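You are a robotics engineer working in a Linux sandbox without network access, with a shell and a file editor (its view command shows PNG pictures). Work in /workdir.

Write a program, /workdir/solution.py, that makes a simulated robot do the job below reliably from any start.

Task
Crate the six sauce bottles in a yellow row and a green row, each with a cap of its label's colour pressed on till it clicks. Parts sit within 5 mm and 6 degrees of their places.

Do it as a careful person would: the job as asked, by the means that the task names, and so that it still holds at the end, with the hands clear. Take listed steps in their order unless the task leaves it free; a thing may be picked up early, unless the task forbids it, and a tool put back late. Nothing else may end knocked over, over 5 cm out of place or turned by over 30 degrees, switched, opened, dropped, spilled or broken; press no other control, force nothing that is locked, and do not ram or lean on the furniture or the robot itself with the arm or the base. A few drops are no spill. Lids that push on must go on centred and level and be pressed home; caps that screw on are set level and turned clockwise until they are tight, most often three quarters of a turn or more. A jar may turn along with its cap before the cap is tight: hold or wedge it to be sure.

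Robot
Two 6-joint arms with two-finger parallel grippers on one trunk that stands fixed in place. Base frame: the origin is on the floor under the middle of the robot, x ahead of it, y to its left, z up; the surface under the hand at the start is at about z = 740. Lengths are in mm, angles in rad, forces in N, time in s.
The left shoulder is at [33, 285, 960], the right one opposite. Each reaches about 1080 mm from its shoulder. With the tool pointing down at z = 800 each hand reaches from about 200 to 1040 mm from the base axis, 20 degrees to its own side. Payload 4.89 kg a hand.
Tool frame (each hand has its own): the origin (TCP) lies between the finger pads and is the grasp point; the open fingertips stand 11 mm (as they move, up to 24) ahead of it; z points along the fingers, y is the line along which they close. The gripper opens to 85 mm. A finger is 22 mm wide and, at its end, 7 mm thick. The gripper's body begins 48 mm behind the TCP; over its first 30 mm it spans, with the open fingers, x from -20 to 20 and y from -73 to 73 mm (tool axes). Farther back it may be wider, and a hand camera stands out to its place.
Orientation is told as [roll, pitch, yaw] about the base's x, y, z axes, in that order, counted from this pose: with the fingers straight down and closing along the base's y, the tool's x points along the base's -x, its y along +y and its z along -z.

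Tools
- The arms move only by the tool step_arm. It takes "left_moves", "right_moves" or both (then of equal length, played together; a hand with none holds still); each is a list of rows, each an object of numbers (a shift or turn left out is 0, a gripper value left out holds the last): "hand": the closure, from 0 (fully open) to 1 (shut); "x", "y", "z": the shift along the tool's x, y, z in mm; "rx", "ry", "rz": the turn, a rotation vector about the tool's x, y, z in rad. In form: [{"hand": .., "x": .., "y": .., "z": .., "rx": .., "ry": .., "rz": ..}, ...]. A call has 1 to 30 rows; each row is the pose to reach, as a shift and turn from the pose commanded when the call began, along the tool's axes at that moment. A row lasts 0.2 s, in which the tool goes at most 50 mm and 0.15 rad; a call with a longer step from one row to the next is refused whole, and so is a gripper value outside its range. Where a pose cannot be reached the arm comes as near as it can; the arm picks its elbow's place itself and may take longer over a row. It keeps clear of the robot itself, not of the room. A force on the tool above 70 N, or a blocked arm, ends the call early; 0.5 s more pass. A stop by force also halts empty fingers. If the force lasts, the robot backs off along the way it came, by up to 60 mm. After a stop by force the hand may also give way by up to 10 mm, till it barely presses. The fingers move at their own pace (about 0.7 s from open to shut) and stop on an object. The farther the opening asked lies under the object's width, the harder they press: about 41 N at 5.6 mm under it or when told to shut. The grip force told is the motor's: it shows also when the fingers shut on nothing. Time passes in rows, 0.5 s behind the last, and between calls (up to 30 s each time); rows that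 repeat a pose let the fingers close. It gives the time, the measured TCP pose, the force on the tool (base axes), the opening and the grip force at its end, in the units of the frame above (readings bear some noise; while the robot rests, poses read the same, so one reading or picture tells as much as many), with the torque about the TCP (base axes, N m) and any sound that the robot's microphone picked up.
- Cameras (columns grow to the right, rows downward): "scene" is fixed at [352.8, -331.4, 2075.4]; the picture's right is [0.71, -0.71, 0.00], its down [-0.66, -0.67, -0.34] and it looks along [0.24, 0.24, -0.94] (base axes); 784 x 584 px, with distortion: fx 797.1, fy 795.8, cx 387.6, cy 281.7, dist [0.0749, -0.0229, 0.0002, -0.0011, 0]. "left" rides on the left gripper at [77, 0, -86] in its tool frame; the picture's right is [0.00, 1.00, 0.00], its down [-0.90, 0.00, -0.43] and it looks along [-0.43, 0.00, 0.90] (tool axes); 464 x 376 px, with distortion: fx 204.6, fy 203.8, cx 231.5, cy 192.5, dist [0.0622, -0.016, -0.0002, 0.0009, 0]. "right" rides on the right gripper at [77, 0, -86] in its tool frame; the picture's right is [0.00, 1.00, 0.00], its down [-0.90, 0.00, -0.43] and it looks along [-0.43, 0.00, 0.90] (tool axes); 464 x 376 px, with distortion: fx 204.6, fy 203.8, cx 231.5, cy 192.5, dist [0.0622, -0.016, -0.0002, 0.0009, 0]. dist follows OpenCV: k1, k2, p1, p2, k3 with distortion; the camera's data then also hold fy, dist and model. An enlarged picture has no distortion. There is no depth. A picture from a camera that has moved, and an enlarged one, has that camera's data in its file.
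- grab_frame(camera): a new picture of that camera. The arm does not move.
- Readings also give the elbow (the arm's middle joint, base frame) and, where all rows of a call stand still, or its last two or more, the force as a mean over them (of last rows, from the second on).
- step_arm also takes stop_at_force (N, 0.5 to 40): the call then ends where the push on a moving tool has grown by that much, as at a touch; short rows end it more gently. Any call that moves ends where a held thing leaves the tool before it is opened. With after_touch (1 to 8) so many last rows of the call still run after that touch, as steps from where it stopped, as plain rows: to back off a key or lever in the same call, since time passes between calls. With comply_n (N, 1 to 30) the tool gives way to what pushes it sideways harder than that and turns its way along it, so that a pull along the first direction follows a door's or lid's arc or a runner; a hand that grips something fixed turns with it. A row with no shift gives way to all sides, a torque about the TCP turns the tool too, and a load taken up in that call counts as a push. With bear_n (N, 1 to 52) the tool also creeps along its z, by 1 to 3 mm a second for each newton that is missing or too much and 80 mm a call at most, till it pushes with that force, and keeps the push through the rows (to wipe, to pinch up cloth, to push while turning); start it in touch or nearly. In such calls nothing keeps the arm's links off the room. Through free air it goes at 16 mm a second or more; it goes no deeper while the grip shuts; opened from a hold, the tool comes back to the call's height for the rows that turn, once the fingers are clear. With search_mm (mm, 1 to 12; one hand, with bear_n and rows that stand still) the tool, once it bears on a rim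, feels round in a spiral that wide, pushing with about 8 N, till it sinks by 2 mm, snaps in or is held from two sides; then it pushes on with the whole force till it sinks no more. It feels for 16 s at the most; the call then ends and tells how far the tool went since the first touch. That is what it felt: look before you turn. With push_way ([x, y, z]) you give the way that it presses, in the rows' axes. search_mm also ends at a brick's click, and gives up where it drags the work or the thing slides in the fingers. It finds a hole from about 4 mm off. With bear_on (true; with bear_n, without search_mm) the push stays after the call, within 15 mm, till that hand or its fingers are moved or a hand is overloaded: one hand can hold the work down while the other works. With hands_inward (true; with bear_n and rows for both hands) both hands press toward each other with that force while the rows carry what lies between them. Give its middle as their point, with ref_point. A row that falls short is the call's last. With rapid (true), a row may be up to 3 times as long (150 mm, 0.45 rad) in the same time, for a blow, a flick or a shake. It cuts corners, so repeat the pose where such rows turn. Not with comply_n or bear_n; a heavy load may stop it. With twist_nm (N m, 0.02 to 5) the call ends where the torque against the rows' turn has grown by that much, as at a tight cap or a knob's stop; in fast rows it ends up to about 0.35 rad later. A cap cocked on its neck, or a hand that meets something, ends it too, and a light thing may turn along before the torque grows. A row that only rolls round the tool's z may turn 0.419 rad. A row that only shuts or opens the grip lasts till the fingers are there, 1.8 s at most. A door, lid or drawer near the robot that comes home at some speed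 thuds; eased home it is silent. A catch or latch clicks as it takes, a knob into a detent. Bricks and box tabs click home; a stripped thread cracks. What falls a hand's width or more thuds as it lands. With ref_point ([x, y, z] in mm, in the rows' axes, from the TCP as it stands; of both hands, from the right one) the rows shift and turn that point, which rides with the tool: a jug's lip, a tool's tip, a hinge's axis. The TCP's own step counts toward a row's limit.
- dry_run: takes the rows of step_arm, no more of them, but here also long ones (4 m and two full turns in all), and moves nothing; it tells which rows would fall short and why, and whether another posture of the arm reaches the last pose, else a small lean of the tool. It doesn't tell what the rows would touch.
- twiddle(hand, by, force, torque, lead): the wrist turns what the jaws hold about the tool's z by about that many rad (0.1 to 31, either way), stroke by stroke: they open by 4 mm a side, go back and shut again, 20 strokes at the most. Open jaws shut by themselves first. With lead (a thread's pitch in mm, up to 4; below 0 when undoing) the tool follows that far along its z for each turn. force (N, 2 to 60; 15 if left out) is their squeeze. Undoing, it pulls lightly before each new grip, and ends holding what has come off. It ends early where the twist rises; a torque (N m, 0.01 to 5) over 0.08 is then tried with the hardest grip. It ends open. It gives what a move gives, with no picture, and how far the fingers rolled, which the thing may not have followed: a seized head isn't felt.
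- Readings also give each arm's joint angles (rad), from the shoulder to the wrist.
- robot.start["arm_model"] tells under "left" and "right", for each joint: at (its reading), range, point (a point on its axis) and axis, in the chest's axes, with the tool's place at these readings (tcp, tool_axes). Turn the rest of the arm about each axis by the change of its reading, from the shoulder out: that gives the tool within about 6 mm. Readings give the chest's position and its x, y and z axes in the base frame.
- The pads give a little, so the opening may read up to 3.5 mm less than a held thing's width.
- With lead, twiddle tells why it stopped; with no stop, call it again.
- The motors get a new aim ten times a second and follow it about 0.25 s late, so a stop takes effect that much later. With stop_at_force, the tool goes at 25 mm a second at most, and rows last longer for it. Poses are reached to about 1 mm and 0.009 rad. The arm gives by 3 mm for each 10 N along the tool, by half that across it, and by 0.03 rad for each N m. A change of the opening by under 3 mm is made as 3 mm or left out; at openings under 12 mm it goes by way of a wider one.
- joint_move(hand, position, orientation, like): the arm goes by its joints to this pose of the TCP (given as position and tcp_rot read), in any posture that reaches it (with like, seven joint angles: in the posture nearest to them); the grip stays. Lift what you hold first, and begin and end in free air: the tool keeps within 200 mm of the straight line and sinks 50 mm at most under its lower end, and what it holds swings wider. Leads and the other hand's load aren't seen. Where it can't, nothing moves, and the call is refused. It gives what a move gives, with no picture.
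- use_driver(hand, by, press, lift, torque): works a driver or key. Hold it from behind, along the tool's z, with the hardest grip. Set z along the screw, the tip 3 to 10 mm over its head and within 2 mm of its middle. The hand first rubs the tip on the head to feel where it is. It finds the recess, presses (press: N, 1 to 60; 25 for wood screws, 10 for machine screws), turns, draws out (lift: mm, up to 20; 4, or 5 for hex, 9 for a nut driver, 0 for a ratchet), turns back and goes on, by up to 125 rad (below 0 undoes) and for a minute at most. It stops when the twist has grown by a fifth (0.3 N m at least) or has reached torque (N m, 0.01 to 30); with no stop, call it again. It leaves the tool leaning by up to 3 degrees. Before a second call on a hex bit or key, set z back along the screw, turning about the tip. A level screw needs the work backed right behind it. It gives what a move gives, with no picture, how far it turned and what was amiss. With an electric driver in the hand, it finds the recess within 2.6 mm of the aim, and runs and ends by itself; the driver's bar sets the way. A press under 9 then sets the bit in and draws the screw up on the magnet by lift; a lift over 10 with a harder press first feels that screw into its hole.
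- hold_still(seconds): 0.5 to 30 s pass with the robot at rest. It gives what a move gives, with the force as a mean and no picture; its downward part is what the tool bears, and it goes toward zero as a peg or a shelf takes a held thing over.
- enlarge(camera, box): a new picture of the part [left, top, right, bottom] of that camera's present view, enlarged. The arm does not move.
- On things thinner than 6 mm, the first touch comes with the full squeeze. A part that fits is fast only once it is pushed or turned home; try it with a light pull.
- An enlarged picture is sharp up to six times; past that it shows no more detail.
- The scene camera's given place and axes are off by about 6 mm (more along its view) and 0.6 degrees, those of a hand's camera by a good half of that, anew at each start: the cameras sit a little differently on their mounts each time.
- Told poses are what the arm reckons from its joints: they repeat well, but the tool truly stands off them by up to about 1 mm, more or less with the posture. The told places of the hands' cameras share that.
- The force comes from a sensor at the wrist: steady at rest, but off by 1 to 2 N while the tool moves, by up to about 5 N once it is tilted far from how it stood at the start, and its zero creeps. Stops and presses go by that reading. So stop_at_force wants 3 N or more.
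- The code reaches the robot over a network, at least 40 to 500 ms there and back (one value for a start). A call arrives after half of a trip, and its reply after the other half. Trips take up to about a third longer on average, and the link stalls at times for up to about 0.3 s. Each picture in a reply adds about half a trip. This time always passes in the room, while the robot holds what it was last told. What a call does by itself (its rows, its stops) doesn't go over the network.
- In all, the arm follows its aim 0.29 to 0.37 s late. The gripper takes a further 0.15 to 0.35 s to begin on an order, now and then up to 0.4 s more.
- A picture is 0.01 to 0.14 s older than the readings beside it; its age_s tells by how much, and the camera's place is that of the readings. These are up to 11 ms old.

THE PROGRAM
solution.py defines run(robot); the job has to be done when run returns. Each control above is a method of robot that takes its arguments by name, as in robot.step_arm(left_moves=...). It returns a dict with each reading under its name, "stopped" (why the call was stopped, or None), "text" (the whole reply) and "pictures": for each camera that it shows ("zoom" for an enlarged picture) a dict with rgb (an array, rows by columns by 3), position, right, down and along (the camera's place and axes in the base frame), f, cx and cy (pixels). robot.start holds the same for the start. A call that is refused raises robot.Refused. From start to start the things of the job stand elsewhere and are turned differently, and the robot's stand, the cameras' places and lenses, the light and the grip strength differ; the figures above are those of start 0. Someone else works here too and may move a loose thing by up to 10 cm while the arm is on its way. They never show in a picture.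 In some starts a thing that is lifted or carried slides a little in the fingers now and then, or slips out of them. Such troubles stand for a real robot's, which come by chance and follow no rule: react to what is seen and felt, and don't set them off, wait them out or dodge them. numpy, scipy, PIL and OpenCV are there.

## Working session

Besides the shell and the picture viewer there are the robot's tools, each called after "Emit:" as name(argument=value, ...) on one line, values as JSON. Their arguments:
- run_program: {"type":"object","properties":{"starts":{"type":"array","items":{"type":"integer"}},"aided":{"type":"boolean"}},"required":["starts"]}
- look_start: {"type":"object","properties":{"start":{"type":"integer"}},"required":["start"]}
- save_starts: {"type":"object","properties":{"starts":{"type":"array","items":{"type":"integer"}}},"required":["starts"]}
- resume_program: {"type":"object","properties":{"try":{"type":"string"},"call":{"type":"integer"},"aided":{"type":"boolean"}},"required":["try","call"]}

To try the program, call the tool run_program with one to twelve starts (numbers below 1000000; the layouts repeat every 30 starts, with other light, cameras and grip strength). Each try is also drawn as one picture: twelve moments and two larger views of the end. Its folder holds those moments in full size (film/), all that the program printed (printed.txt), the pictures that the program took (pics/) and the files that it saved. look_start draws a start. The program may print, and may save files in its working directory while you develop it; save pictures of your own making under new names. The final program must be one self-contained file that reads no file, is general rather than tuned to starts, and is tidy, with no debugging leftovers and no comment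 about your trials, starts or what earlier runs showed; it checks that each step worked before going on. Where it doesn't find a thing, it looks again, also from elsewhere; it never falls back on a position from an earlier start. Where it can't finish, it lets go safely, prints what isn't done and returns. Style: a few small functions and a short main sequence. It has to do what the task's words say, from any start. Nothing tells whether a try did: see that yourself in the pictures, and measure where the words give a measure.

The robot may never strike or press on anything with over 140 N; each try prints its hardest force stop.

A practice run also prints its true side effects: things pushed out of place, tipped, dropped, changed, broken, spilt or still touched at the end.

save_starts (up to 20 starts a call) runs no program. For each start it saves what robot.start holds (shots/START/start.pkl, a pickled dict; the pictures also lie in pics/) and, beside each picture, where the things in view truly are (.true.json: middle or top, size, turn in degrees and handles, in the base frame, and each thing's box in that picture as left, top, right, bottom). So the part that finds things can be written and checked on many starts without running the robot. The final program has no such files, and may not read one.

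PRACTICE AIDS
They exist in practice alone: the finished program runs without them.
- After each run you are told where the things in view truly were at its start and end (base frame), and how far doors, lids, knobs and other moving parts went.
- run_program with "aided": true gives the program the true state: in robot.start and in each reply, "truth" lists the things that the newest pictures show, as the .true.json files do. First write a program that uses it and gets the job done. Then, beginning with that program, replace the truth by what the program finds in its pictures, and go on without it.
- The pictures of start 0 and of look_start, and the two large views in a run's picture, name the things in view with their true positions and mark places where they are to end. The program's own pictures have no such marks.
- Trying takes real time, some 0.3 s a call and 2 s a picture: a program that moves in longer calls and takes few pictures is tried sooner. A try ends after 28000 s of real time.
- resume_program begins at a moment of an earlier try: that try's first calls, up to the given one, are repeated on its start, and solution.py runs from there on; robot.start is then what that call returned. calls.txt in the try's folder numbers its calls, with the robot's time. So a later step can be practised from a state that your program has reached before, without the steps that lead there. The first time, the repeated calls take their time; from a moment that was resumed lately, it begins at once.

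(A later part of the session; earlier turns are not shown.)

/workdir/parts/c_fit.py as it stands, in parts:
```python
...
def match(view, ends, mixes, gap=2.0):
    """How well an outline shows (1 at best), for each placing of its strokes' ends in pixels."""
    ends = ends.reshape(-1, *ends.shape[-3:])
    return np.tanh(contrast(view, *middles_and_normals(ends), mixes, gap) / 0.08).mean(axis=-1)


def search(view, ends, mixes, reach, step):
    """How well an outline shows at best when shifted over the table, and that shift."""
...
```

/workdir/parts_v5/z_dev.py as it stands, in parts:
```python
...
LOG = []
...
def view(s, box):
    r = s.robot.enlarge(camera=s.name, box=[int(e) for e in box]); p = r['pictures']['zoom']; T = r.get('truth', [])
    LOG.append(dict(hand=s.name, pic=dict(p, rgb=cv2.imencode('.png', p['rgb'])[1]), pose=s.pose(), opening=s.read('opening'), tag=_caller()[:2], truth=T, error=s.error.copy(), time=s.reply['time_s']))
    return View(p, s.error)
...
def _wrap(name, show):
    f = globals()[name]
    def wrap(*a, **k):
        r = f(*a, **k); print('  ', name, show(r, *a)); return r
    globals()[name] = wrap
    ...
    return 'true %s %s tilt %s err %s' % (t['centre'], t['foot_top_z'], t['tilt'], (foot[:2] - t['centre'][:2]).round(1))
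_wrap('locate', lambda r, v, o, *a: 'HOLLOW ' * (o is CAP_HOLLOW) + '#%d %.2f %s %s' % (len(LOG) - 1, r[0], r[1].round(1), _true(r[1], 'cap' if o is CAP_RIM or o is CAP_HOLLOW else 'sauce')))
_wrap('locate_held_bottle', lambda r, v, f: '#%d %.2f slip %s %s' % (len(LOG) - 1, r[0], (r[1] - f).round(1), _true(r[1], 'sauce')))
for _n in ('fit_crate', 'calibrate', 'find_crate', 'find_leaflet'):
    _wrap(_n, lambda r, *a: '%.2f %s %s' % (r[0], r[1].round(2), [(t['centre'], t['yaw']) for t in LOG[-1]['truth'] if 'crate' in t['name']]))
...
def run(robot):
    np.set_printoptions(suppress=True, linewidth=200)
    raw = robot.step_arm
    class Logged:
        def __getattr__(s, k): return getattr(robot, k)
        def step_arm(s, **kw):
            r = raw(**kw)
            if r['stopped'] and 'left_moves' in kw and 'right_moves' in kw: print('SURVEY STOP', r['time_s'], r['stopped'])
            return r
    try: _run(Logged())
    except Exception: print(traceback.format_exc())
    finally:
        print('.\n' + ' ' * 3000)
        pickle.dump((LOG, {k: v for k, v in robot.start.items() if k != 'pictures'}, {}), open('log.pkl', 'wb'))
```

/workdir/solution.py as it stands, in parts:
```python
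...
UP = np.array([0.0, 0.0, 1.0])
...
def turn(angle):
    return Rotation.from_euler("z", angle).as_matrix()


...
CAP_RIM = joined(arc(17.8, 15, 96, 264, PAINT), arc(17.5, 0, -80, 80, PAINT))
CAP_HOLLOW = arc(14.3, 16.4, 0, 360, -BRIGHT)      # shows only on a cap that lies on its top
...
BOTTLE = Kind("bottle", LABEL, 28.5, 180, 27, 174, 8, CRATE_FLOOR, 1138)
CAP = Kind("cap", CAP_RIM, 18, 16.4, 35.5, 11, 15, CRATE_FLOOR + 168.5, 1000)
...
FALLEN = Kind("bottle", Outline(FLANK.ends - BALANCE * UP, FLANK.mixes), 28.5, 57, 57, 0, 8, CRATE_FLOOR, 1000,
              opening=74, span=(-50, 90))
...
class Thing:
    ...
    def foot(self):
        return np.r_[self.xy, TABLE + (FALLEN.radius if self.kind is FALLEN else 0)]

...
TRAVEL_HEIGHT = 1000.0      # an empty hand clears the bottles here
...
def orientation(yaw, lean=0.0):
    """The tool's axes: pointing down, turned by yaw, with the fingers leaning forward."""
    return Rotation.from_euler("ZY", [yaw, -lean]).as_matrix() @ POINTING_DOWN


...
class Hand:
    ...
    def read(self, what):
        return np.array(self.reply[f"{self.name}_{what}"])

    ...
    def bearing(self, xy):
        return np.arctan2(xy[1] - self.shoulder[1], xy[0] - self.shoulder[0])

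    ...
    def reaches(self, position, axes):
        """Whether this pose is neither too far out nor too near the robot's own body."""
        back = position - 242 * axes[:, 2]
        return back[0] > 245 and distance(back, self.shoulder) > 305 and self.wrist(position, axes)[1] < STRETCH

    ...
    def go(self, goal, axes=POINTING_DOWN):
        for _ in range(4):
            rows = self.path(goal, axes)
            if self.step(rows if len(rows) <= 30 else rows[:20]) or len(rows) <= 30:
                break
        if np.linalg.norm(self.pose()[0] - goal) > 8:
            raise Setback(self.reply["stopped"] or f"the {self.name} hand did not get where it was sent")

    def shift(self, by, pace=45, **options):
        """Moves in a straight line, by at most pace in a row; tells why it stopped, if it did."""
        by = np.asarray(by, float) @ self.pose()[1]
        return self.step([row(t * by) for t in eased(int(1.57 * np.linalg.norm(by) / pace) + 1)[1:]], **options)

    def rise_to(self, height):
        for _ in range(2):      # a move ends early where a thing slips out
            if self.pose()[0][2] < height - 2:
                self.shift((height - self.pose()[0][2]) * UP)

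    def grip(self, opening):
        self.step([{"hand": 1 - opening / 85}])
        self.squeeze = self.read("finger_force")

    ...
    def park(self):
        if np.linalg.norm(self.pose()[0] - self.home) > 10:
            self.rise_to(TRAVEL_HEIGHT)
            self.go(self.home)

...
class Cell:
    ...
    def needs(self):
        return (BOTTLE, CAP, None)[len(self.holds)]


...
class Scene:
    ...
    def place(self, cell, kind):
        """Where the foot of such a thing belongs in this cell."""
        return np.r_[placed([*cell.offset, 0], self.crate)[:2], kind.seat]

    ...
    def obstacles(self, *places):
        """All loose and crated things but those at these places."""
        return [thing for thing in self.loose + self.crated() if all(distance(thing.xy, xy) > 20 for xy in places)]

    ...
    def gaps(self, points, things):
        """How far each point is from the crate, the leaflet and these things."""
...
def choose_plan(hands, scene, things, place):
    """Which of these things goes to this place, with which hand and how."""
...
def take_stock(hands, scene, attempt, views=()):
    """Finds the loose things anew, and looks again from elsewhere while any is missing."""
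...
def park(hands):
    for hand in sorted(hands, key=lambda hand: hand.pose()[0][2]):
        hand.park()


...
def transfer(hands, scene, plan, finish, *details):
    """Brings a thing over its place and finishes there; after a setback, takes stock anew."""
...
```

```bash
cd /workdir; cat parts/y_flip.py; cat > parts/y_tip.py <<'EOF'


# ======== development: tip bottles over, to practise the recovery
RNG = np.random.default_rng()
def tip(hands, scene, colour):
    options = []
    for thing in [t for t in scene.loose if t.kind is BOTTLE and t.colour == colour]:
        hand = hands[int(thing.xy[1] < 0)]
        for a in RNG.uniform(-np.pi, np.pi, 16):
            d = turn(a)[:, 0]
            way = thing.foot() + 25 * UP + np.arange(30, 230, 20)[:, None] * d
            back = thing.foot() + 175 * UP + np.array([-50, 0, 40])[:, None] * d
            if (scene.gaps(way, scene.obstacles(thing.xy)).min() > 45 and scene.gaps(back, scene.obstacles(thing.xy)).min() > 50
                    and 330 < way[-1][0] and abs(way[-1][1]) < 520 and hand.reaches(back[0] + 100 * UP, orientation(hand.bearing(thing.xy)))):
                options.append((thing, hand, a))
    if not options: return print('TIP none')
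    thing, hand, a = options[RNG.integers(len(options))]
    park(hands); d = turn(a)[:, 0]
    hand.go(np.r_[(thing.foot() - 42 * d)[:2], TRAVEL_HEIGHT], orientation(hand.bearing(thing.xy)))
    hand.grip(0); hand.shift(-76 * UP); hand.shift(100 * d, pace=25); hand.rise_to(TRAVEL_HEIGHT)
    print('TIP', thing.colour, thing.xy, round(a, 2))
    scene.loose.remove(thing)
    take_stock(hands, scene, 0)
    print('TIP found', [(t.colour, t.xy.round(), round(t.heading, 2)) for t in scene.loose if t.kind is FALLEN])
def fill_crate(hands, scene):
    if any(c.holds for c in scene.cells): return
    for colour in ("green", "yellow"):
        for n, cell in enumerate([c for c in scene.cells if c.colour == colour]):
            if n < 2: tip(hands, scene, colour)
            while cell.needs() is BOTTLE:
                things = [t for t in scene.loose if (t.kind.name, t.colour) == ("bottle", colour)]
                plan = choose_plan(hands, scene, [t for t in things if t.kind is FALLEN], scene.place(cell, BOTTLE)) or choose_plan(hands, scene, things, scene.place(cell, BOTTLE))
                if not plan: break
                transfer(hands, scene, plan, crate_bottle, cell)
    for cell in scene.cells:
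        if cell.holds: cell.holds.append(CAP); cell.pressed = True
EOF
python - <<'EOF'
t=open('/workdir/parts/z_dev.py').read()
t=t.replace("    LOG.append(dict(hand=s.name, pic=dict(p, rgb=cv2.imencode('.png', p['rgb'])[1]),","    LOG.append(dict(hand=s.name,")
t=t.replace("'cap' if o is CAP_RIM or o is CAP_HOLLOW else 'sauce'","'cap' if o.ends is CAP_RIM.ends or o is CAP_HOLLOW else 'sauce'")
t=t.replace("        pickle.dump((LOG, {k: v for k, v in robot.start.items() if k != 'pictures'}, {}), open('log.pkl', 'wb'))\n","")
t=t.replace("for _n in ('fit_crate',","_wrap('fit_fallen', lambda r, v, p: '%.2f %s n%d' % (r[0], r[1].round(2), len(v)))\nfor _n in ('fit_crate',")
open('/workdir/parts/z_dev.py','w').write(t)
EOF
cat parts/[a-f]_*.py parts/y_tip.py parts/z_dev.py > solution.py; python -c "import solution"
```

```text
# ======== development: lay some caps on their tops first, to practise the turn-over
_fill_crate = fill_crate
FLIPPED = []
def fill_crate(hands, scene):
    if not FLIPPED:
        for thing in sorted([t for t in scene.loose if t.kind is CAP and abs(t.xy[1]) < 200], key=lambda t: abs(t.xy[1]))[:2]:
            FLIPPED.append(thing)
            cell = [c for c in scene.cells if c.colour == thing.colour][0]
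            keep = thing.colour; thing.colour = cell.colour = 'x'
            plan = choose_plan(hands, scene, cell, CAP); thing.colour = cell.colour = keep
            other = hands[plan.hand is hands[0]]; other.park()
            pick(plan); turn_over(plan, other, scene, cell)
            plan.pick_yaw = best_yaw(other, CAP, np.r_[thing.xy, TABLE], plan.lean, scene, [t for t in scene.loose if t is not thing])[1]
            free_hand(plan); print('FLIPPED', thing.xy)
    _fill_crate(hands, scene)
```

Emit:
run_program(starts=[29,6], aided=true)

```text
start 29: the program ran to its end; ended at 537 s after 310 calls; force stops 0; side effects: none; picture: runs/031_start29/film.png
truly, at the start (base frame, mm): bottle crate middle [629.0, -81.0, 781.0], turned -91.0 degrees; yellow label sauce bottle middle [560.0, 153.0, 830.0], turned -33.0 degrees; yellow label sauce bottle middle [586.0, -380.0, 830.0], turned -33.0 degrees; yellow label sauce bottle middle [755.0, -29.0, 830.0], turned -80.0 degrees; green label sauce bottle middle [708.0, -477.0, 830.0], turned -74.0 degrees; green label sauce bottle middle [734.0, 291.0, 830.0], turned 34.0 degrees; green label sauce bottle middle [634.0, -279.0, 830.0], turned 89.0 degrees; yellow bottle cap middle [663.0, 205.0, 748.0], turned -155.0 degrees; yellow bottle cap middle [416.0, -74.0, 748.0], turned -163.0 degrees; yellow bottle cap middle [428.0, 38.0, 748.0], turned -149.0 degrees; green bottle cap middle [513.0, -159.0, 748.0], turned 136.0 degrees; green bottle cap middle [470.0, 129.0, 748.0], turned 178.0 degrees; green bottle cap middle [470.0, -238.0, 748.0], turned 68.0 degrees
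truly, at the end (base frame, mm): bottle crate middle [629.0, -81.0, 781.0], turned -91.0 degrees; yellow label sauce bottle middle [597.0, -81.0, 838.0], turned -52.0 degrees; yellow label sauce bottle middle [597.0, -14.0, 838.0], turned 41.0 degrees; yellow label sauce bottle middle [594.0, -148.0, 838.0], turned -68.0 degrees; green label sauce bottle middle [662.0, -81.0, 838.0], turned -48.0 degrees; green label sauce bottle middle [663.0, -16.0, 838.0], turned -100.0 degrees; green label sauce bottle middle [660.0, -149.0, 838.0], turned 129.0 degrees; yellow bottle cap middle [663.0, 205.0, 748.0], turned -155.0 degrees; yellow bottle cap middle [416.0, -74.0, 748.0], turned -163.0 degrees; yellow bottle cap middle [428.0, 38.0, 748.0], turned -149.0 degrees; green bottle cap middle [513.0, -159.0, 748.0], turned 136.0 degrees; green bottle cap middle [470.0, 129.0, 748.0], turned 178.0 degrees; green bottle cap middle [470.0, -238.0, 748.0], turned 68.0 degrees

start 6: the program ran to its end; ended at 594 s after 310 calls; force stops 0; side effects: none; picture: runs/031_start6/film.png
truly, at the start (base frame, mm): bottle crate middle [692.0, 56.0, 781.0], turned -23.0 degrees; yellow label sauce bottle middle [471.0, 150.0, 830.0], turned -94.0 degrees; yellow label sauce bottle middle [773.0, -312.0, 830.0], turned 107.0 degrees; yellow label sauce bottle middle [632.0, 264.0, 830.0], turned -47.0 degrees; green label sauce bottle middle [438.0, -167.0, 830.0], turned 24.0 degrees; green label sauce bottle middle [727.0, 339.0, 830.0], turned -99.0 degrees; green label sauce bottle middle [677.0, -120.0, 830.0], turned 178.0 degrees; yellow bottle cap middle [745.0, 237.0, 748.0], turned -131.0 degrees; yellow bottle cap middle [485.0, 269.0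, 748.0], turned 8.0 degrees; yellow bottle cap middle [461.0, 33.0, 748.0], turned 5.0 degrees; green bottle cap middle [507.0, -58.0, 748.0], turned 30.0 degrees; green bottle cap middle [666.0, 436.0, 748.0], turned -152.0 degrees; green bottle cap middle [695.0, -258.0, 748.0], turned -28.0 degrees; leaflet middle [963.0, -5.0, 873.0], turned -89.0 degrees
truly, at the end (base frame, mm): bottle crate middle [692.0, 56.0, 781.0], turned -23.0 degrees; yellow label sauce bottle middle [679.0, 26.0, 838.0], turned -9.0 degrees; yellow label sauce bottle middle [739.0, 2.0, 838.0], turned 40.0 degrees; yellow label sauce bottle middle [618.0, 53.0, 838.0], turned -95.0 degrees; green label sauce bottle middle [644.0, 112.0, 838.0], turned 3.0 degrees; green label sauce bottle middle [705.0, 86.0, 838.0], turned 139.0 degrees; green label sauce bottle middle [766.0, 61.0, 838.0], turned 78.0 degrees; yellow bottle cap middle [745.0, 237.0, 748.0], turned -131.0 degrees; yellow bottle cap middle [485.0, 269.0, 748.0], turned 8.0 degrees; yellow bottle cap middle [461.0, 33.0, 748.0], turned 5.0 degrees; green bottle cap middle [507.0, -58.0, 748.0], turned 30.0 degrees; green bottle cap middle [666.0, 436.0, 748.0], turned -152.0 degrees; green bottle cap middle [695.0, -258.0, 748.0], turned -28.0 degrees
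```

```bash
cd /workdir; cat > rep2.py <<'EOF'
import sys,glob,re
for d in sorted(sum([glob.glob(f'/workdir/runs/{a}*') for a in sys.argv[1:]],[])):
    print(d[14:]); L=open(d+'/printed.txt').read().split('\n'); line=''; fallen=False
    for i,l in enumerate(L):
        if re.match(r'TIP|FLIP|Setback|Not |Looking|Trace|\w+Error',l) or 'INCOMPLETE' in l or 'NOPLAN' in l or re.search('crack|70 N|block|short',l): print('  ',l[:170])
        if l.startswith('    hold_out'):
            j=i
            while not L[j].startswith('   choose_plan'): j-=1
            k=i
            while k<len(L)-1 and not re.match(r'   (choose_plan|find_crate)|TIP',L[k]): k+=1
            seg='\n'.join(L[j:k])
            loc=[(m[0],m[1]) for m in re.findall(r'locate #\d+ (\S+) \[.*?\](?: true.*err \[(.*?)\])?',seg)]
            print('     ',re.search(r'(left|right) merit.*',L[j])[0],'| out',re.search(r'\] (\[.*?\])',l)[1],'| scores',[s for s,_ in loc],'| grip',re.findall(r'close_on . .*F (\[.*?\]) o (\S+) [234]\d',seg),'| held',re.findall(r'held_bottle #\d+ (\S+ slip \[.*?\])',seg))
EOF
python rep2.py 031; grep -n -m1 -B14 -A28 "hold_out" runs/031_start29/printed.txt | cut -c1-175
```

```text
031_start29
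   TIP green [733. 292.] 1.55
   TIP found [('green', array([752., 384.]), np.float64(1.39))]
      left merit 20 lean 0.00 yaws 1.39 0.00 | out [-1.754 -1.568  0.789] | scores ['0.74', '0.69', '0.82', '0.98'] | grip [('[-0.1  0.  -1. ]', '55.9'), ('[-0.1 -0.2  0.7]', '25.9')] | held ['0.86 slip [ 1.8  1.3 -1.3]']
   TIP green [ 707. -478.] 0.24
   TIP found [('green', array([ 799., -464.]), np.float64(0.15))]
      right merit 24 lean 0.00 yaws 0.15 0.00 | out [ 2.314 -1.565 -1.358] | scores ['0.78', '0.60', '0.94', '0.91'] | grip [('[-2.3  0.4  0.6]', '55.9'), ('[-0.2 -0.1 -0.5]', '26.5')] | held ['0.86 slip [ 0.1 -0.6 -2.8]']
      choose_plan NOPLAN
   TIP yellow [ 585. -380.] -0.49
   TIP found [('yellow', array([ 670., -419.]), np.float64(-0.44))]
      right merit 23 lean 0.00 yaws -0.44 0.00 | out [ 1.287 -1.565 -0.326] | scores ['0.74', '0.59', '0.95', '0.98'] | grip [('[-2.   0.8  0.9]', '55.6'), ('[ 0.4 -1.8  0.3]', '26.5')] | held ['0.76 slip [ 0.4 -0.8 -1.9]']
   TIP yellow [559. 154.] -0.42
   TIP found [('yellow', array([645., 116.]), np.float64(-0.41))]
      left merit 5 lean 0.00 yaws -0.41 0.00 | out [-1.519 -1.569  0.557] | scores ['0.75', '0.73', '0.92', '0.94'] | grip [('[ 1.3 -1.  -0.7]', '55.9'), ('[-0.1  0.7  0.7]', '26.5')] | held ['0.76 slip [ 2.8  3.6 -0.1]']
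      choose_plan NOPLAN
031_start6
   TIP green [ 677. -120.] -2.01
   TIP found [('green', array([ 624., -198.]), np.float64(-2.15))]
      right merit 20 lean 0.00 yaws 0.99 0.00 | out [ 0.839  1.567 -0.119] | scores ['0.71', '0.59', '0.79', '0.83'] | grip [('[ 0.2 -0.2  0.6]', '56.5'), ('[1.1 1.8 0.6]', '26.5')] | held ['0.70 slip [ 2.8 -1.4 -9.9]']
   TIP green [727. 338.] 0.77
   TIP found [('green', array([800., 398.]), np.float64(0.69))]
      left merit 22 lean 0.00 yaws 0.69 0.00 | out [ 1.023 -1.569 -1.988] | scores ['0.75', '0.70', '0.92', '0.95'] | grip [('[-2.4 -1.   2.2]', '56.1'), ('[-0.8  0.   0. ]', '26.5')] | held ['0.67 slip [ 1.5  1.  -1.8]']
      choose_plan NOPLAN
   TIP yellow [ 773. -312.] 1.43
   TIP found [('yellow', array([ 789., -219.]), np.float64(1.41))]
      right merit 19 lean 0.00 yaws 1.41 0.00 | out [-1.47  -1.568  2.43 ] | scores ['0.74', '0.72', '0.65', '0.92'] | grip [('[-0.3 -0.6  0.1]', '56.1'), ('[0.  0.5 0.2]', '26.9')] | held ['0.84 slip [-0.1 -6.3 -5.4]']
   TIP yellow [473. 148.] 2.28
   TIP found [('yellow', array([406., 215.]), np.float64(2.34))]
      left merit 21 lean 0.00 yaws -0.80 0.00 | out [-1.293  1.564 -0.333] | scores ['0.72', '0.61', '0.94', '0.95'] | grip [('[-1.6  0.2 -0.5]', '56.1'), ('[-1.3  0.2  0.1]', '26.9')] | held ['0.68 slip [ 2.9  0.3 -0.9]']
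      choose_plan NOPLAN
34-   fit_fallen 0.19 [569.45 157.74   0.45] n5
35-   find_supplies (Counter(), [('gb', 752.0, 384.0), ('gb', 633.0, -280.0), ('yb', 755.0, -28.0), ('gb', 707.0, -478.0), ('yb', 585.0, -380.0), ('yb', 559.0, 154.0), ('yc', 
36-TIP found [('green', array([752., 384.]), np.float64(1.39))]
37-   choose_plan PLAN green bottle [752.05975121 384.23977535] -> [664.1 -16.  748. ] left merit 20 lean 0.00 yaws 1.39 0.00
38-    park r 89.4 [ 399.2 -400.2 1149.8] [0.007 0.002 0.   ] F [0.1 0.3 0.1] o 85.3 0.0   
39-    pick l 93.5 [751.8 384.2 999.8] [0.002 0.003 1.393] F [-0.3 -0.9  0.3] o 0.0 22.0   
40-    pick l 95.2 [ 752.   384.2 1000.1] [0.002 0.003 1.393] F [-0.1 -0.7 -0.1] o 74.0 0.0   
41-   locate #40 0.74 [753.9 384.3 768.5] true [757.0, 402.0, 768.0] [728.0, 809.0] tilt 90 err [ -3.1 -17.7]
42-    pick l 97.4 [754.2 384.  821.2] [0.002 0.003 1.393] F [-0.5 -0.6 -0.8] o 74.0 0.1   
43-   locate #41 0.69 [754.2 384.4 768.5] true [757.0, 402.0, 768.0] [728.0, 809.0] tilt 90 err [ -2.8 -17.6]
44-    close_on l 100.1 [754.4 384.6 776.8] [0.002 0.003 1.393] F [ 0.2 -0.5 -1.3] o 74.0 0.1   
45-    close_on l 102.2 [754.4 384.4 776.9] [0.002 0.003 1.391] F [-0.1  0.  -1. ] o 55.9 30.7   
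46-    park l 104.5 [ 753.4  384.3 1000.4] [0.    0.003 1.391] F [ 0.3 -0.7 -6.1] o 55.9 30.2   
47-    park l 108.6 [ 399.9  399.7 1148.9] [ 0.004 -0.002  0.002] F [ 0.6 -0.7 -5.4] o 55.9 30.5   
48:    hold_out l 113.5 [ 499.9   -0.8 1121.2] [-1.754 -1.568  0.789] F [ 0.9  1.4 -5.8] o 55.9 30.5   
49-    hand_over r 114.8 [ 400.  -400.2 1150. ] [0.003 0.002 0.   ] F [0.  0.2 0.2] o 50.5 0.1   
50-    hand_over r 119.1 [ 503.8   -7.7 1292.1] [-0.002  0.002  0.611] F [ 0.   0.1 -0.3] o 50.5 0.1   
51-   locate #42 0.82 [ 503.1   -9.2 1051.2] true [504.0, -8.0, 1139.0] [1048.0, 1229.0] tilt 0 err [-0.9 -1.2]
52-    close_on r 122.5 [ 502.9   -9.1 1233.3] [-0.002  0.002  0.611] F [-0.1  0.3  0.6] o 50.5 0.1   
53-    close_on r 124.3 [ 503.1   -9.  1233.3] [-0.002  0.002  0.611] F [-0.1 -0.2  0.7] o 25.9 30.4   
54-    hand_over l 125.8 [ 499.8   -0.8 1121.1] [-1.609 -1.567  0.646] F [ 0.5  1.5 -0.5] o 74.5 0.0   
55-    hand_over l 127.1 [ 454.2   65.5 1121.1] [-2.047 -1.567  1.087] F [ 1.3  1.1 -0.4] o 74.5 0.1   
56-    park l 132.1 [ 399.8  399.9 1150.3] [-0.002  0.    -0.002] F [ 0.2 -0.6 -1.2] o 74.5 0.1   
57-    park r 137.2 [ 401.1 -400.2 1150. ] [-0.003 -0.001  0.007] F [0.2 0.1 0.2] o 25.9 30.1   
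58-    carry r 138.3 [ 400.6 -400.3 1179.7] [-0.003  0.     0.007] F [0.  0.1 0.2] o 25.9 31.0   
59-    move_over r 142.6 [ 666.4  -17.5 1138.9] [0.005 0.    0.585] F [-0.2  0.1  0.3] o 25.9 30.9   
60-   fit_crate 0.84 [628.92 -81.73  -1.6 ] [([629.0, -81.0, 781.0], -91.0)]
61-    lower_bottle r 148.1 [ 664.1  -17.2 1022.3] [0.005 0.    0.585] F [-0.1  0.1  0.7] o 25.9 31.5   
62-   locate_held_bottle #44 0.86 slip [ 1.8  1.3 -1.3] true [665.0, -16.0, 928.0] [837.0, 1018.0] tilt 1 err [0.6 1. ]
63-    lower_bottle r 149.2 [ 662.2  -18.6 1022.1] [0.005 0.    0.585] F [0.  0.1 0.5] o 25.9 31.1   
64-    lower_bottle r 154.0 [662.4 -18.4 932.6] [ 0.005 -0.003  0.584] F [0.  0.8 0.6] o 25.9 31.2  stopped in row 4 (right hand): the force on the tool changed by as much as 
65-    let_go r 156.3 [662.  -19.4 931.1] [ 0.005 -0.003  0.584] F [-0.1  0.   0.3] o 49.7 0.2   
66-    let_go r 157.4 [661.9 -19.4 981. ] [ 0.005 -0.003  0.584] F [ 0.  -0.1  0.4] o 49.7 0.1   
67-   locate #45 0.98 [663.2 -16.4 748. ] true [663.0, -16.0, 838.0] [748.0, 928.0] tilt 0 err [ 0.2 -0.4]
68-    transfer r 158.4 [ 662.5  -19.3 1000.4] [ 0.005 -0.003  0.584] F [-0.1  0.   0.7] o 49.7 0.0   
69-    park r 162.7 [ 399.7 -399.7 1150.8] [0.    0.    0.002] F [0.  0.1 0.6] o 49.7 0.1   
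70-    tip r 166.0 [ 666.7 -488.7 1000.3] [-0.002 -0.001 -0.093] F [0.1 0.1 0.1] o 49.7 0.0   
71-    tip r 167.7 [ 666.5 -488.7 1000.5] [ 0.    -0.003 -0.093] F [0.  0.2 0.1] o 0.0 25.1   
72-    tip r 169.0 [ 666.  -488.5  924.3] [ 0.    -0.003 -0.093] F [-0.3  0.3  0.9] o 0.0 24.9   
73-    tip r 171.1 [ 763.  -464.6  923.4] [-0.002  0.    -0.093] F [-0.4 -0.2  0.4] o 0.0 25.0   
74-    tip r 172.4 [ 762.7 -464.4 1000.4] [-0.002 -0.001 -0.093] F [-0.2  0.   0.2] o 0.0 24.8   
75-TIP green [ 707. -478.] 0.24
76-    park r 176.4 [ 400.4 -400.9 1150.4] [-0.002 -0.002  0.002] F [0.  0.2 0.2] o 0.0 24.9   
```

View /workdir/runs/031_start29/film.png

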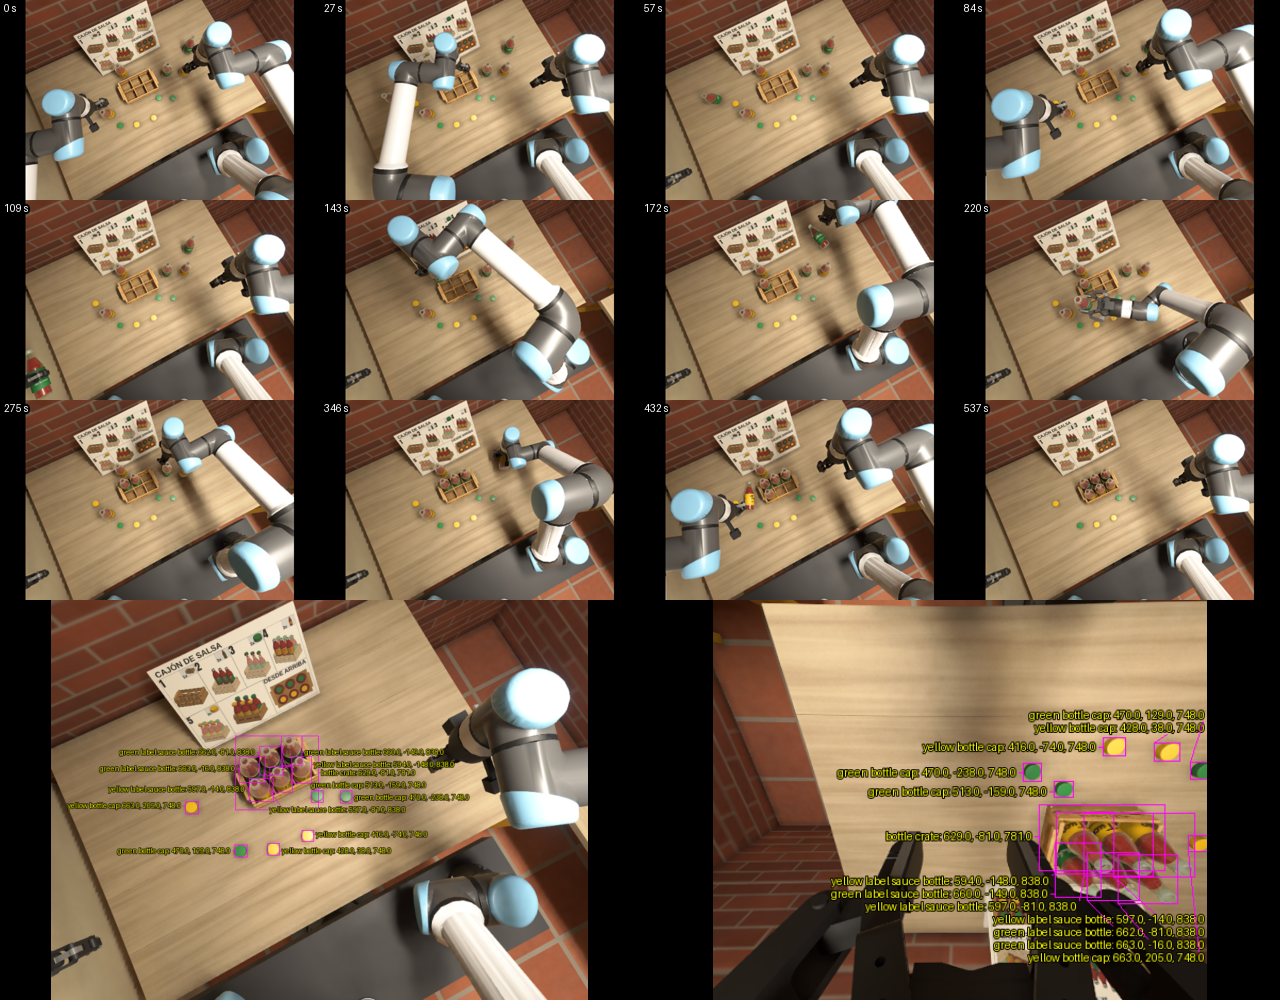

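```bash
cd /workdir; for r in 031_start6 031_start29; do grep -A22 "^    hold_out" runs/$r/printed.txt | grep "hold_out\|locate #.* 10[0-9][0-9]\.\|held_bottle\|close_on" | grep -v " 0\.[0-9]  *$" | cut -c1-150; done
```

```text
    hold_out r 122.9 [ 500.8    0.5 1119.8] [ 0.839  1.567 -0.119] F [-1.5  2.7 -4.7] o 56.5 28.6   
   locate #42 0.79 [ 494.1    9.  1049.3] true [495.0, 9.0, 1138.0] [1048.0, 1229.0] tilt 1 err [-0.9  0. ]
    close_on l 134.8 [ 494.3    8.7 1231.7] [ 0.003  0.001 -0.604] F [1.1 1.8 0.6] o 26.5 28.9   
   locate_held_bottle #44 0.70 slip [ 2.8 -1.4 -9.9] true [768.0, 60.0, 920.0] [829.0, 1010.0] tilt 1 err [ 2.2 -1.3]
    hold_out l 238.4 [ 498.7    0.2 1119.8] [ 1.023 -1.569 -1.988] F [-2.9 -2.1 -5.5] o 56.1 27.9   
   locate #64 0.92 [ 503.2   -6.8 1049.7] true [504.0, -5.0, 1137.0] [1047.0, 1228.0] tilt 0 err [-0.8 -1.8]
    close_on r 249.7 [ 502.3   -7.2 1232.3] [ 0.    -0.141  0.612] F [-0.8  0.   0. ] o 26.5 29.4   
   locate_held_bottle #66 0.67 slip [ 1.5  1.  -1.8] true [707.0, 86.0, 928.0] [838.0, 1019.0] tilt 1 err [-0.   0.8]
    hold_out r 392.5 [ 501.   -0. 1120.] [-1.47  -1.568  2.43 ] F [-1.7  2.5 -5.5] o 55.6 28.2   
   locate #91 0.65 [ 505.4   12.8 1049.8] true [508.0, 11.0, 1134.0] [1044.0, 1225.0] tilt 1 err [-2.6  1.8]
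    close_on l 403.9 [ 505.3   12.8 1231.5] [ 0.    -0.068 -0.609] F [0.  0.5 0.2] o 26.9 29.1   
   locate_held_bottle #93 0.84 slip [-0.1 -6.3 -5.4] true [741.0, -3.0, 925.0] [834.0, 1015.0] tilt 1 err [ 0.3 -3.5]
    hold_out l 502.7 [ 499.    -0.6 1120.4] [-1.293  1.564 -0.333] F [-0.8 -0.6 -7.2] o 56.1 28.9   
   locate #113 0.94 [ 494.2   -7.3 1050. ] true [495.0, -7.0, 1138.0] [1048.0, 1229.0] tilt 0 err [-0.8 -0.3]
    close_on r 513.8 [ 494.1   -8.4 1232. ] [ 0.002 -0.133  0.611] F [-1.3  0.2  0.1] o 26.9 29.0   
   locate_held_bottle #115 0.68 slip [ 2.9  0.3 -0.9] true [680.0, 25.0, 929.0] [838.0, 1019.0] tilt 1 err [2.3 0.5]
    hold_out l 113.5 [ 499.9   -0.8 1121.2] [-1.754 -1.568  0.789] F [ 0.9  1.4 -5.8] o 55.9 30.5   
   locate #42 0.82 [ 503.1   -9.2 1051.2] true [504.0, -8.0, 1139.0] [1048.0, 1229.0] tilt 0 err [-0.9 -1.2]
    close_on r 124.3 [ 503.1   -9.  1233.3] [-0.002  0.002  0.611] F [-0.1 -0.2  0.7] o 25.9 30.4   
   locate_held_bottle #44 0.86 slip [ 1.8  1.3 -1.3] true [665.0, -16.0, 928.0] [837.0, 1018.0] tilt 1 err [0.6 1. ]
    hold_out r 219.6 [ 502.    -0.5 1121. ] [ 2.314 -1.565 -1.358] F [-1.7 -2.7 -4.2] o 55.9 30.8   
   locate #64 0.94 [ 507.9    8.  1051.3] true [508.0, 7.0, 1139.0] [1048.0, 1229.0] tilt 0 err [-0.1  1. ]
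    close_on l 230.6 [ 508.     7.5 1233.2] [ 0.002  0.    -0.611] F [-0.2 -0.1 -0.5] o 26.5 30.4   
   locate_held_bottle #66 0.86 slip [ 0.1 -0.6 -2.8] true [663.0, -82.0, 927.0] [837.0, 1018.0] tilt 0 err [0.1 0.3]
    hold_out r 358.3 [ 500.2   -0.6 1119.9] [ 1.287 -1.565 -0.326] F [-1.6 -2.5 -4.2] o 55.6 30.8   
   locate #91 0.95 [ 506.     8.2 1050.2] true [506.0, 8.0, 1139.0] [1049.0, 1229.0] tilt 0 err [0.  0.2]
    close_on l 368.4 [ 506.5    7.8 1232.5] [ 0.     0.003 -0.604] F [ 0.4 -1.8  0.3] o 26.5 30.9   
   locate_held_bottle #93 0.76 slip [ 0.4 -0.8 -1.9] true [597.0, -14.0, 929.0] [839.0, 1019.0] tilt 0 err [1.6 0.2]
    hold_out l 460.3 [ 499.8    0.1 1118.9] [-1.519 -1.569  0.557] F [ 0.7  1.  -5.5] o 55.6 30.6   
   locate #113 0.92 [ 503.6   -8.3 1049. ] true [504.0, -7.0, 1137.0] [1047.0, 1227.0] tilt 0 err [-0.4 -1.3]
    close_on r 471.1 [ 502.6   -9.  1231.7] [ 0.002 -0.142  0.611] F [-0.1  0.7  0.7] o 26.5 30.5   
   locate_held_bottle #115 0.76 slip [ 2.8  3.6 -0.1] true [597.0, -79.0, 928.0] [837.0, 1018.0] tilt 1 err [0.8 1.4]
```

```bash
cd /workdir && ls && ls parts && cat build.sh && wc -l parts/*.py
```

```text
base.py
build.sh
cal.pkl
chk.py
data.py
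e1.py
edit6.py
ev_cal.py
ev_col.py
ev_col2.py
ev_col3.py
ev_crate.py
ev_fall.py
ev_flip.py
ev_geo.py
ev_grip.py
ev_held.py
ev_hem.py
ev_hollow.py
ev_land.py
ev_lda.py
ev_loc.py
ev_margin.py
ev_mix.py
ev_moved.py
ev_plan.py
ev_prof.py
ev_ring.py
ev_same.py
ev_survey.py
ev_track.py
fall.py
fitcrate.py
ld.py
mont.py
parts
parts_v1
parts_v2
parts_v4
parts_v5
pics
probe.py
rep.py
rep2.py
replay.py
runs
shots
show.py
solution.py
solution_v2.py
solution_v3.py
solution_v4.py
solution_v5.py
start0
t.py
t_142.py
t_m.py
t_state.py
truth.py
v
a_head.py
b_view.py
c_fit.py
d_survey.py
e_hand.py
f_job.py
mech.py
y_drop.py
y_flip.py
y_probe.py
y_tip.py
y_wedge.py
z_dev.py
cd /workdir; if [ "$1" = final ]; then cat parts/[a-f]_*.py > solution.py; else cat parts/[a-f]_*.py parts/z_dev.py > solution.py; fi; python -c "import solution"; wc -l solution.py
   45 parts/a_head.py
   44 parts/b_view.py
  210 parts/c_fit.py
  112 parts/d_survey.py
  254 parts/e_hand.py
  392 parts/f_job.py
  155 parts/mech.py
   20 parts/y_drop.py
   17 parts/y_flip.py
   23 parts/y_probe.py
   36 parts/y_tip.py
   29 parts/y_wedge.py
   47 parts/z_dev.py
 1384 total
```

```bash
cd /workdir && cat parts/a_*.py parts/b_*.py parts/c_*.py
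```

```text
"""Crates six sauce bottles in a green and a yellow row and presses a matching cap on each.

The work follows the leaflet on the table: green bottles in the back row, their caps, then the
yellow bottles in the front row and their caps. A cap that the full crate would hem in is first
laid out in the open. Everything is found with the hand cameras.
Lengths are in mm, angles in rad, forces in N; places are in the robot's base frame.
"""
from collections import Counter
from contextlib import suppress
from dataclasses import dataclass, field, replace
from itertools import product

import cv2
import numpy as np
from scipy.optimize import least_squares
from scipy.spatial.transform import Rotation

TABLE = 740.0
UP = np.array([0.0, 0.0, 1.0])
CRATE_SIZE = np.array([116.5, 69.5, 82.0])       # half length, half width, height
CRATE_FLOOR, CELL_PITCH = TABLE + 8, 66.0
LEAFLET_HALF_WIDTH, LEAFLET_HEIGHT = 210.0, 265.0
SETBACKS_EACH, SETBACKS_IN_ALL = 5, 15           # after so many, a thing or the job is given up


class Setback(Exception):
    """A step did not go as it should."""


def turn(angle):
    return Rotation.from_euler("z", angle).as_matrix()


def placed(points, pose):
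    """Points of a thing that stands on the table at pose (x, y, yaw), in the base frame."""
    return np.asarray(points, float) @ turn(pose[2]).T + [pose[0], pose[1], TABLE]


def relative(points, pose):
    """Points of the base frame, in the frame of a thing that stands at this pose."""
    return (np.asarray(points, float) - [pose[0], pose[1], TABLE]) @ turn(pose[2])


def distance(a, b):
    return np.hypot(a[0] - b[0], a[1] - b[1])


# ---------------------------------------------------------------- pictures

# Mixes of log red, green and blue. Their steps across an edge change little with the light.
BRIGHT = np.array([1, 1, 1]) / 3
PAINT = np.array([-0.6, 1.2, -0.6])     # green and yellow against table, crate and sauce
FROST = np.array([-1.0, 0.5, 0.8])      # a bottle's mouth against what lies round it
WOOD = np.array([1.5, 0.0, -1.5])       # the crate against the table, the table against paper


class View:
    """An enlarged picture of a hand camera, with that camera's mounting error (mm, mrad)."""

    def __init__(self, picture, error):
        self.picture, self.error = picture, error
        self.log = cv2.GaussianBlur(np.log(picture["rgb"].astype(np.float32) + 15), (0, 0), 0.8)

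    def camera(self, error=None):
        error = self.error if error is None else error
        axes = np.column_stack([self.picture[k] for k in ("right", "down", "along")])
        return (self.picture["position"] + axes @ error[:3],
                axes @ Rotation.from_rotvec(error[3:] / 1000).as_matrix())

    def project(self, points, error=None):
        return project(points, *self.camera(error), self.picture)

    def shows(self, points):
        """Whether these points lie well inside the picture and out of glare."""
        pixels = self.project(points)
        inside = ((pixels > 12) & (pixels < np.array(self.log.shape[1::-1]) - 12)).all(axis=-1)
        column, row = (pixels * inside[..., None]).astype(int).T
        return inside & (self.picture["rgb"][row, column].min(axis=-1) < 200)


def project(points, position, axes, lens):
    seen = (points - position) @ axes
    return seen[..., :2] / np.maximum(seen[..., 2:], 1) * lens["f"] + [lens["cx"], lens["cy"]]


def sample(image, pixels):
    """The image's values at these pixels (rows by columns by 2); NaN outside the picture."""
    return cv2.remap(image, pixels.astype(np.float32), None, cv2.INTER_LINEAR,
                     borderMode=cv2.BORDER_CONSTANT, borderValue=(np.nan,) * 3)


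# ---------------------------------------------------------------- the things and their outlines

@dataclass(eq=False)
class Outline:
    ends: np.ndarray        # short strokes, two points each
    mixes: np.ndarray       # for each, the colour mix that a picture has more of on its left than on its right
    axes: np.ndarray = field(default_factory=lambda: np.eye(3))     # the strokes' axes, in the base frame


def strokes(points, mix):
    points = np.asarray(points, float)
    return Outline(np.stack([points[:-1], points[1:]], axis=1), np.tile(mix, (len(points) - 1, 1)))


def arc(radius, z, first, last, mix):
    """Part of a level circle; the angles are in degrees from the side that faces the camera."""
    angles = np.radians(np.arange(first, last + 1, 8))
    return strokes([(radius * np.cos(a), radius * np.sin(a), z) for a in angles], mix)


def sides(low, high, mix):
    """A line up one side of a round thing, and its mirror image down the other."""
    points = np.linspace(low, high, 9)
    return joined(strokes(points, mix), strokes(points[::-1] * [1, -1, 1], mix))


def joined(*parts):
    return Outline(np.concatenate([part.ends for part in parts]), np.concatenate([part.mixes for part in parts]))


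def crate_outline():
    """The top edges of the crate's end walls, handles, dividers and sides, in its own frame."""
    across = [(96.7, 55, 80.5, -BRIGHT), (107.4, 55, 80.5, WOOD), (117, 35, 78, WOOD),
              (35.4, 52, 58.5, BRIGHT), (30.6, 52, 58.5, -BRIGHT)]
    along = [(90, 63.5, 71, -BRIGHT), (90, 70.5, 70.5, WOOD), (85, 2.4, 58.5, BRIGHT)]
    half = joined(*[strokes(np.linspace((u, -v, z), (u, v, z), 13), mix) for u, v, z, mix in across],
                  *[strokes(np.linspace((u, v, z), (-u, v, z), 19), mix) for u, v, z, mix in along])
    return joined(half, Outline(half.ends * [-1, -1, 1], half.mixes))


CRATE = crate_outline()
LABEL_TOP = arc(28.7, 99, -56, 56, -PAINT)
LABEL = joined(LABEL_TOP, arc(28.7, 29, -48, 48, PAINT), sides((8, 27.6, 32), (8, 27.6, 90), PAINT))
FLANK = joined(LABEL, sides((2, 22, 8), (2, 22, 27), -PAINT), sides((2, 22, 102), (1, 11, 136), -PAINT))
MOUTH = joined(arc(8.8, 180, 0, 360, -FROST), arc(12.7, 179, 112, 248, FROST), arc(13.7, 174, -64, 64, FROST))
NECK = joined(MOUTH, LABEL_TOP)
CAP_RIM = joined(arc(17.8, 15, 96, 264, PAINT), arc(17.5, 0, -80, 80, PAINT))
CAP_HOLLOW = arc(14.3, 16.4, 0, 360, -BRIGHT)      # shows only on a cap that lies on its top


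@dataclass(eq=False)
class Kind:
    name: str
    outline: Outline
    radius: float
    height: float
    grip_width: float
    grip_height: float      # where the fingers hold it, over its foot
    grip_ahead: float       # how far that point lies ahead of the TCP
    seat: float             # its foot's height once it is set in place
    carry: float            # the TCP's height while it is carried
    opening: float = 50     # of the fingers, before and after the grip
    span: tuple = (0, 0)    # how far it stretches back and ahead along its heading


BOTTLE = Kind("bottle", LABEL, 28.5, 180, 27, 174, 8, CRATE_FLOOR, 1138)
CAP = Kind("cap", CAP_RIM, 18, 16.4, 35.5, 11, 15, CRATE_FLOOR + 168.5, 1000)
# A bottle that lies on its side is reckoned from the point of its axis that is this far from its bottom.
BALANCE = 70.0
FALLEN = Kind("bottle", Outline(FLANK.ends - BALANCE * UP, FLANK.mixes), 28.5, 57, 57, 0, 8, CRATE_FLOOR, 1000,
              opening=74, span=(-50, 90))


@dataclass(eq=False)
class Thing:
    kind: Kind
    colour: str
    xy: np.ndarray
    heading: float = 0.0    # where a fallen bottle's neck points

    def foot(self):
        return np.r_[self.xy, TABLE + (FALLEN.radius if self.kind is FALLEN else 0)]

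    def outline(self):
        tilt = np.pi / 2 if self.kind is FALLEN else 0
        return replace(self.kind.outline, axes=Rotation.from_euler("ZY", [self.heading, tilt]).as_matrix())


# ---------------------------------------------------------------- fitting outlines to pictures

def facing(view, outline, feet):
    """The strokes of a round thing with its foot at each of these places, turned to the camera."""
    away = (view.camera()[0] - feet) @ outline.axes
    heading = np.exp(1j * np.arctan2(away[..., 1], away[..., 0]))[..., None, None]
    turned = (outline.ends[..., 0] + 1j * outline.ends[..., 1]) * heading
    ends = np.stack(np.broadcast_arrays(turned.real, turned.imag, outline.ends[..., 2]), axis=-1)
    return np.tensordot(ends, outline.axes.T, 1) + feet[..., None, None, :]


def middles_and_normals(ends):
    along = ends[..., 1, :] - ends[..., 0, :]
    return ends.mean(axis=-2), along[..., ::-1] * [1, -1] / np.linalg.norm(along, axis=-1)[..., None]


def contrast(view, pixels, normals, mixes, gap):
    step = sample(view.log, pixels + gap * normals) - sample(view.log, pixels - gap * normals)
    return np.nan_to_num((step * mixes).sum(axis=-1))


def match(view, ends, mixes, gap=2.0):
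    """How well an outline shows (1 at best), for each placing of its strokes' ends in pixels."""
    ends = ends.reshape(-1, *ends.shape[-3:])
    return np.tanh(contrast(view, *middles_and_normals(ends), mixes, gap) / 0.08).mean(axis=-1)


def search(view, ends, mixes, reach, step):
    """How well an outline shows at best when shifted over the table, and that shift."""
    ticks = np.arange(-reach, reach + step, step)
    shifts = np.array([(x, y, 0) for x in ticks for y in ticks])
    pixel = np.linalg.norm(ends.mean(axis=(0, 1)) - view.camera()[0]) / view.picture["f"]
    scores = match(view, view.project(ends + shifts[:, None, None]), mixes, max(0.7 * step / pixel, 1.5))
    return scores.max(), shifts[scores.argmax()]


def nearest_edges(view, ends, mixes, reach):
    """For each stroke: the strongest edge pixel across it, its normal and its weight."""
    middles, normals = middles_and_normals(ends)
    offsets = np.arange(-reach, reach + 0.1, 0.25)[:, None]
    strength = contrast(view, middles + offsets[..., None] * normals, normals, mixes, 0.8)
    strength *= np.exp(-(offsets / reach) ** 2 / 2)
    best = strength.argmax(axis=0)
    weights = np.clip(strength.max(axis=0) / 0.06, 0, 1) * (best > 0) * (best < len(offsets) - 1)
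    return middles + offsets[best] * normals, normals, weights


def refine(model, values, spreads):
    """Adjusts values, which may be off by spreads, till the model's outlines lie on the edges.

    The model gives (view, stroke ends in pixels, mixes) for each view. Returns (match, values).
    """
    start = values = np.array(values, float)
    for reach in (6, 4, 3, 2.5):
        edges = [nearest_edges(*seen, reach) for seen in model(values)]

        def misfit(trial):
            gaps = [((ends.mean(axis=1) - pixels) * normals).sum(axis=1) * weights
                    for (_, ends, _), (pixels, normals, weights) in zip(model(trial), edges)]
            return np.concatenate([*gaps, (trial - start) / spreads])

        values = least_squares(misfit, values, loss="soft_l1", f_scale=reach / 6, x_scale=spreads).x
    return np.mean([match(*seen) for seen in model(values)]), values


def locate(view, outline, foot, reach):
    """How well a round thing shows near where its foot should be, and where that is."""
    foot = foot + search(view, facing(view, outline, foot), outline.mixes, reach, 1.0)[1]
    ends = facing(view, outline, foot)
    score, shift = refine(lambda d: [(view, view.project(ends + [*d, 0]), outline.mixes)], [0, 0], [3, 3])
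    return score, foot + [*shift, 0]


def locate_held_bottle(view, foot):
    """The same for a bottle in the fingers, which may have slid down or tilted in them."""
    outline = joined(MOUTH, LABEL)
    lever = 1 - outline.ends[..., 2:] / BOTTLE.grip_height
    ends, mixes = facing(view, outline, foot), outline.mixes

    def model(d):
        return [(view, view.project(ends + d[:3] + lever * [*d[3:], 0]), mixes)]

    trials = [np.array([0, 0, z, x, y]) for z in range(-18, 3, 2) for x in range(-8, 9, 2) for y in range(-8, 9, 2)]
    rough = trials[match(view, np.array([model(d)[0][1] for d in trials]), mixes, 3).argmax()]
    score, d = refine(model, rough, [1, 1, 4, 3, 3])
    return score, foot + d[:3] + [*d[3:], 0]


def fit_fallen(views, pose):
    """How well a fallen bottle shows, and its pose, very near the one given."""
    def model(values):
        thing = Thing(FALLEN, "", values[:2], values[2])
        return [(view, view.project(facing(view, thing.outline(), thing.foot())), FLANK.mixes) for view in views]

    return refine(model, pose, [8, 8, 0.1])


def fit_crate(views, pose):
    """How well the crate shows, and its pose, very near the one given."""
    return refine(lambda p: [(view, view.project(placed(CRATE.ends, p)), CRATE.mixes) for view in views],
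                  pose, [5, 5, 0.05])


def calibrate(views, pose):
    """Fits the crate's pose and the mounting error of a camera that saw it from several sides."""
    def model(values):
        return [(view, view.project(placed(CRATE.ends, values[:3]), values[3:]), CRATE.mixes) for view in views]

    def apparent(view):
        turned = [pose + [0, 0, yaw] for yaw in np.radians([-3, -1.5, 0, 1.5, 3])]
        found = [search(view, placed(CRATE.ends, p), CRATE.mixes, 16, 2) for p in turned]
        best = np.argmax([score for score, _ in found])
        return view.project(placed(CRATE.ends, turned[best] + found[best][1]))

    def misfit(values):
        return np.r_[np.ravel([ends for _, ends, _ in model(values)] - seen) / 10, values[3:] / 4]

    seen = np.array([apparent(view) for view in views])
    rough = least_squares(misfit, np.r_[pose, np.zeros(6)], loss="soft_l1").x
    return refine(model, rough, [5, 5, 0.05, 5, 5, 5, 5, 5, 5])
```

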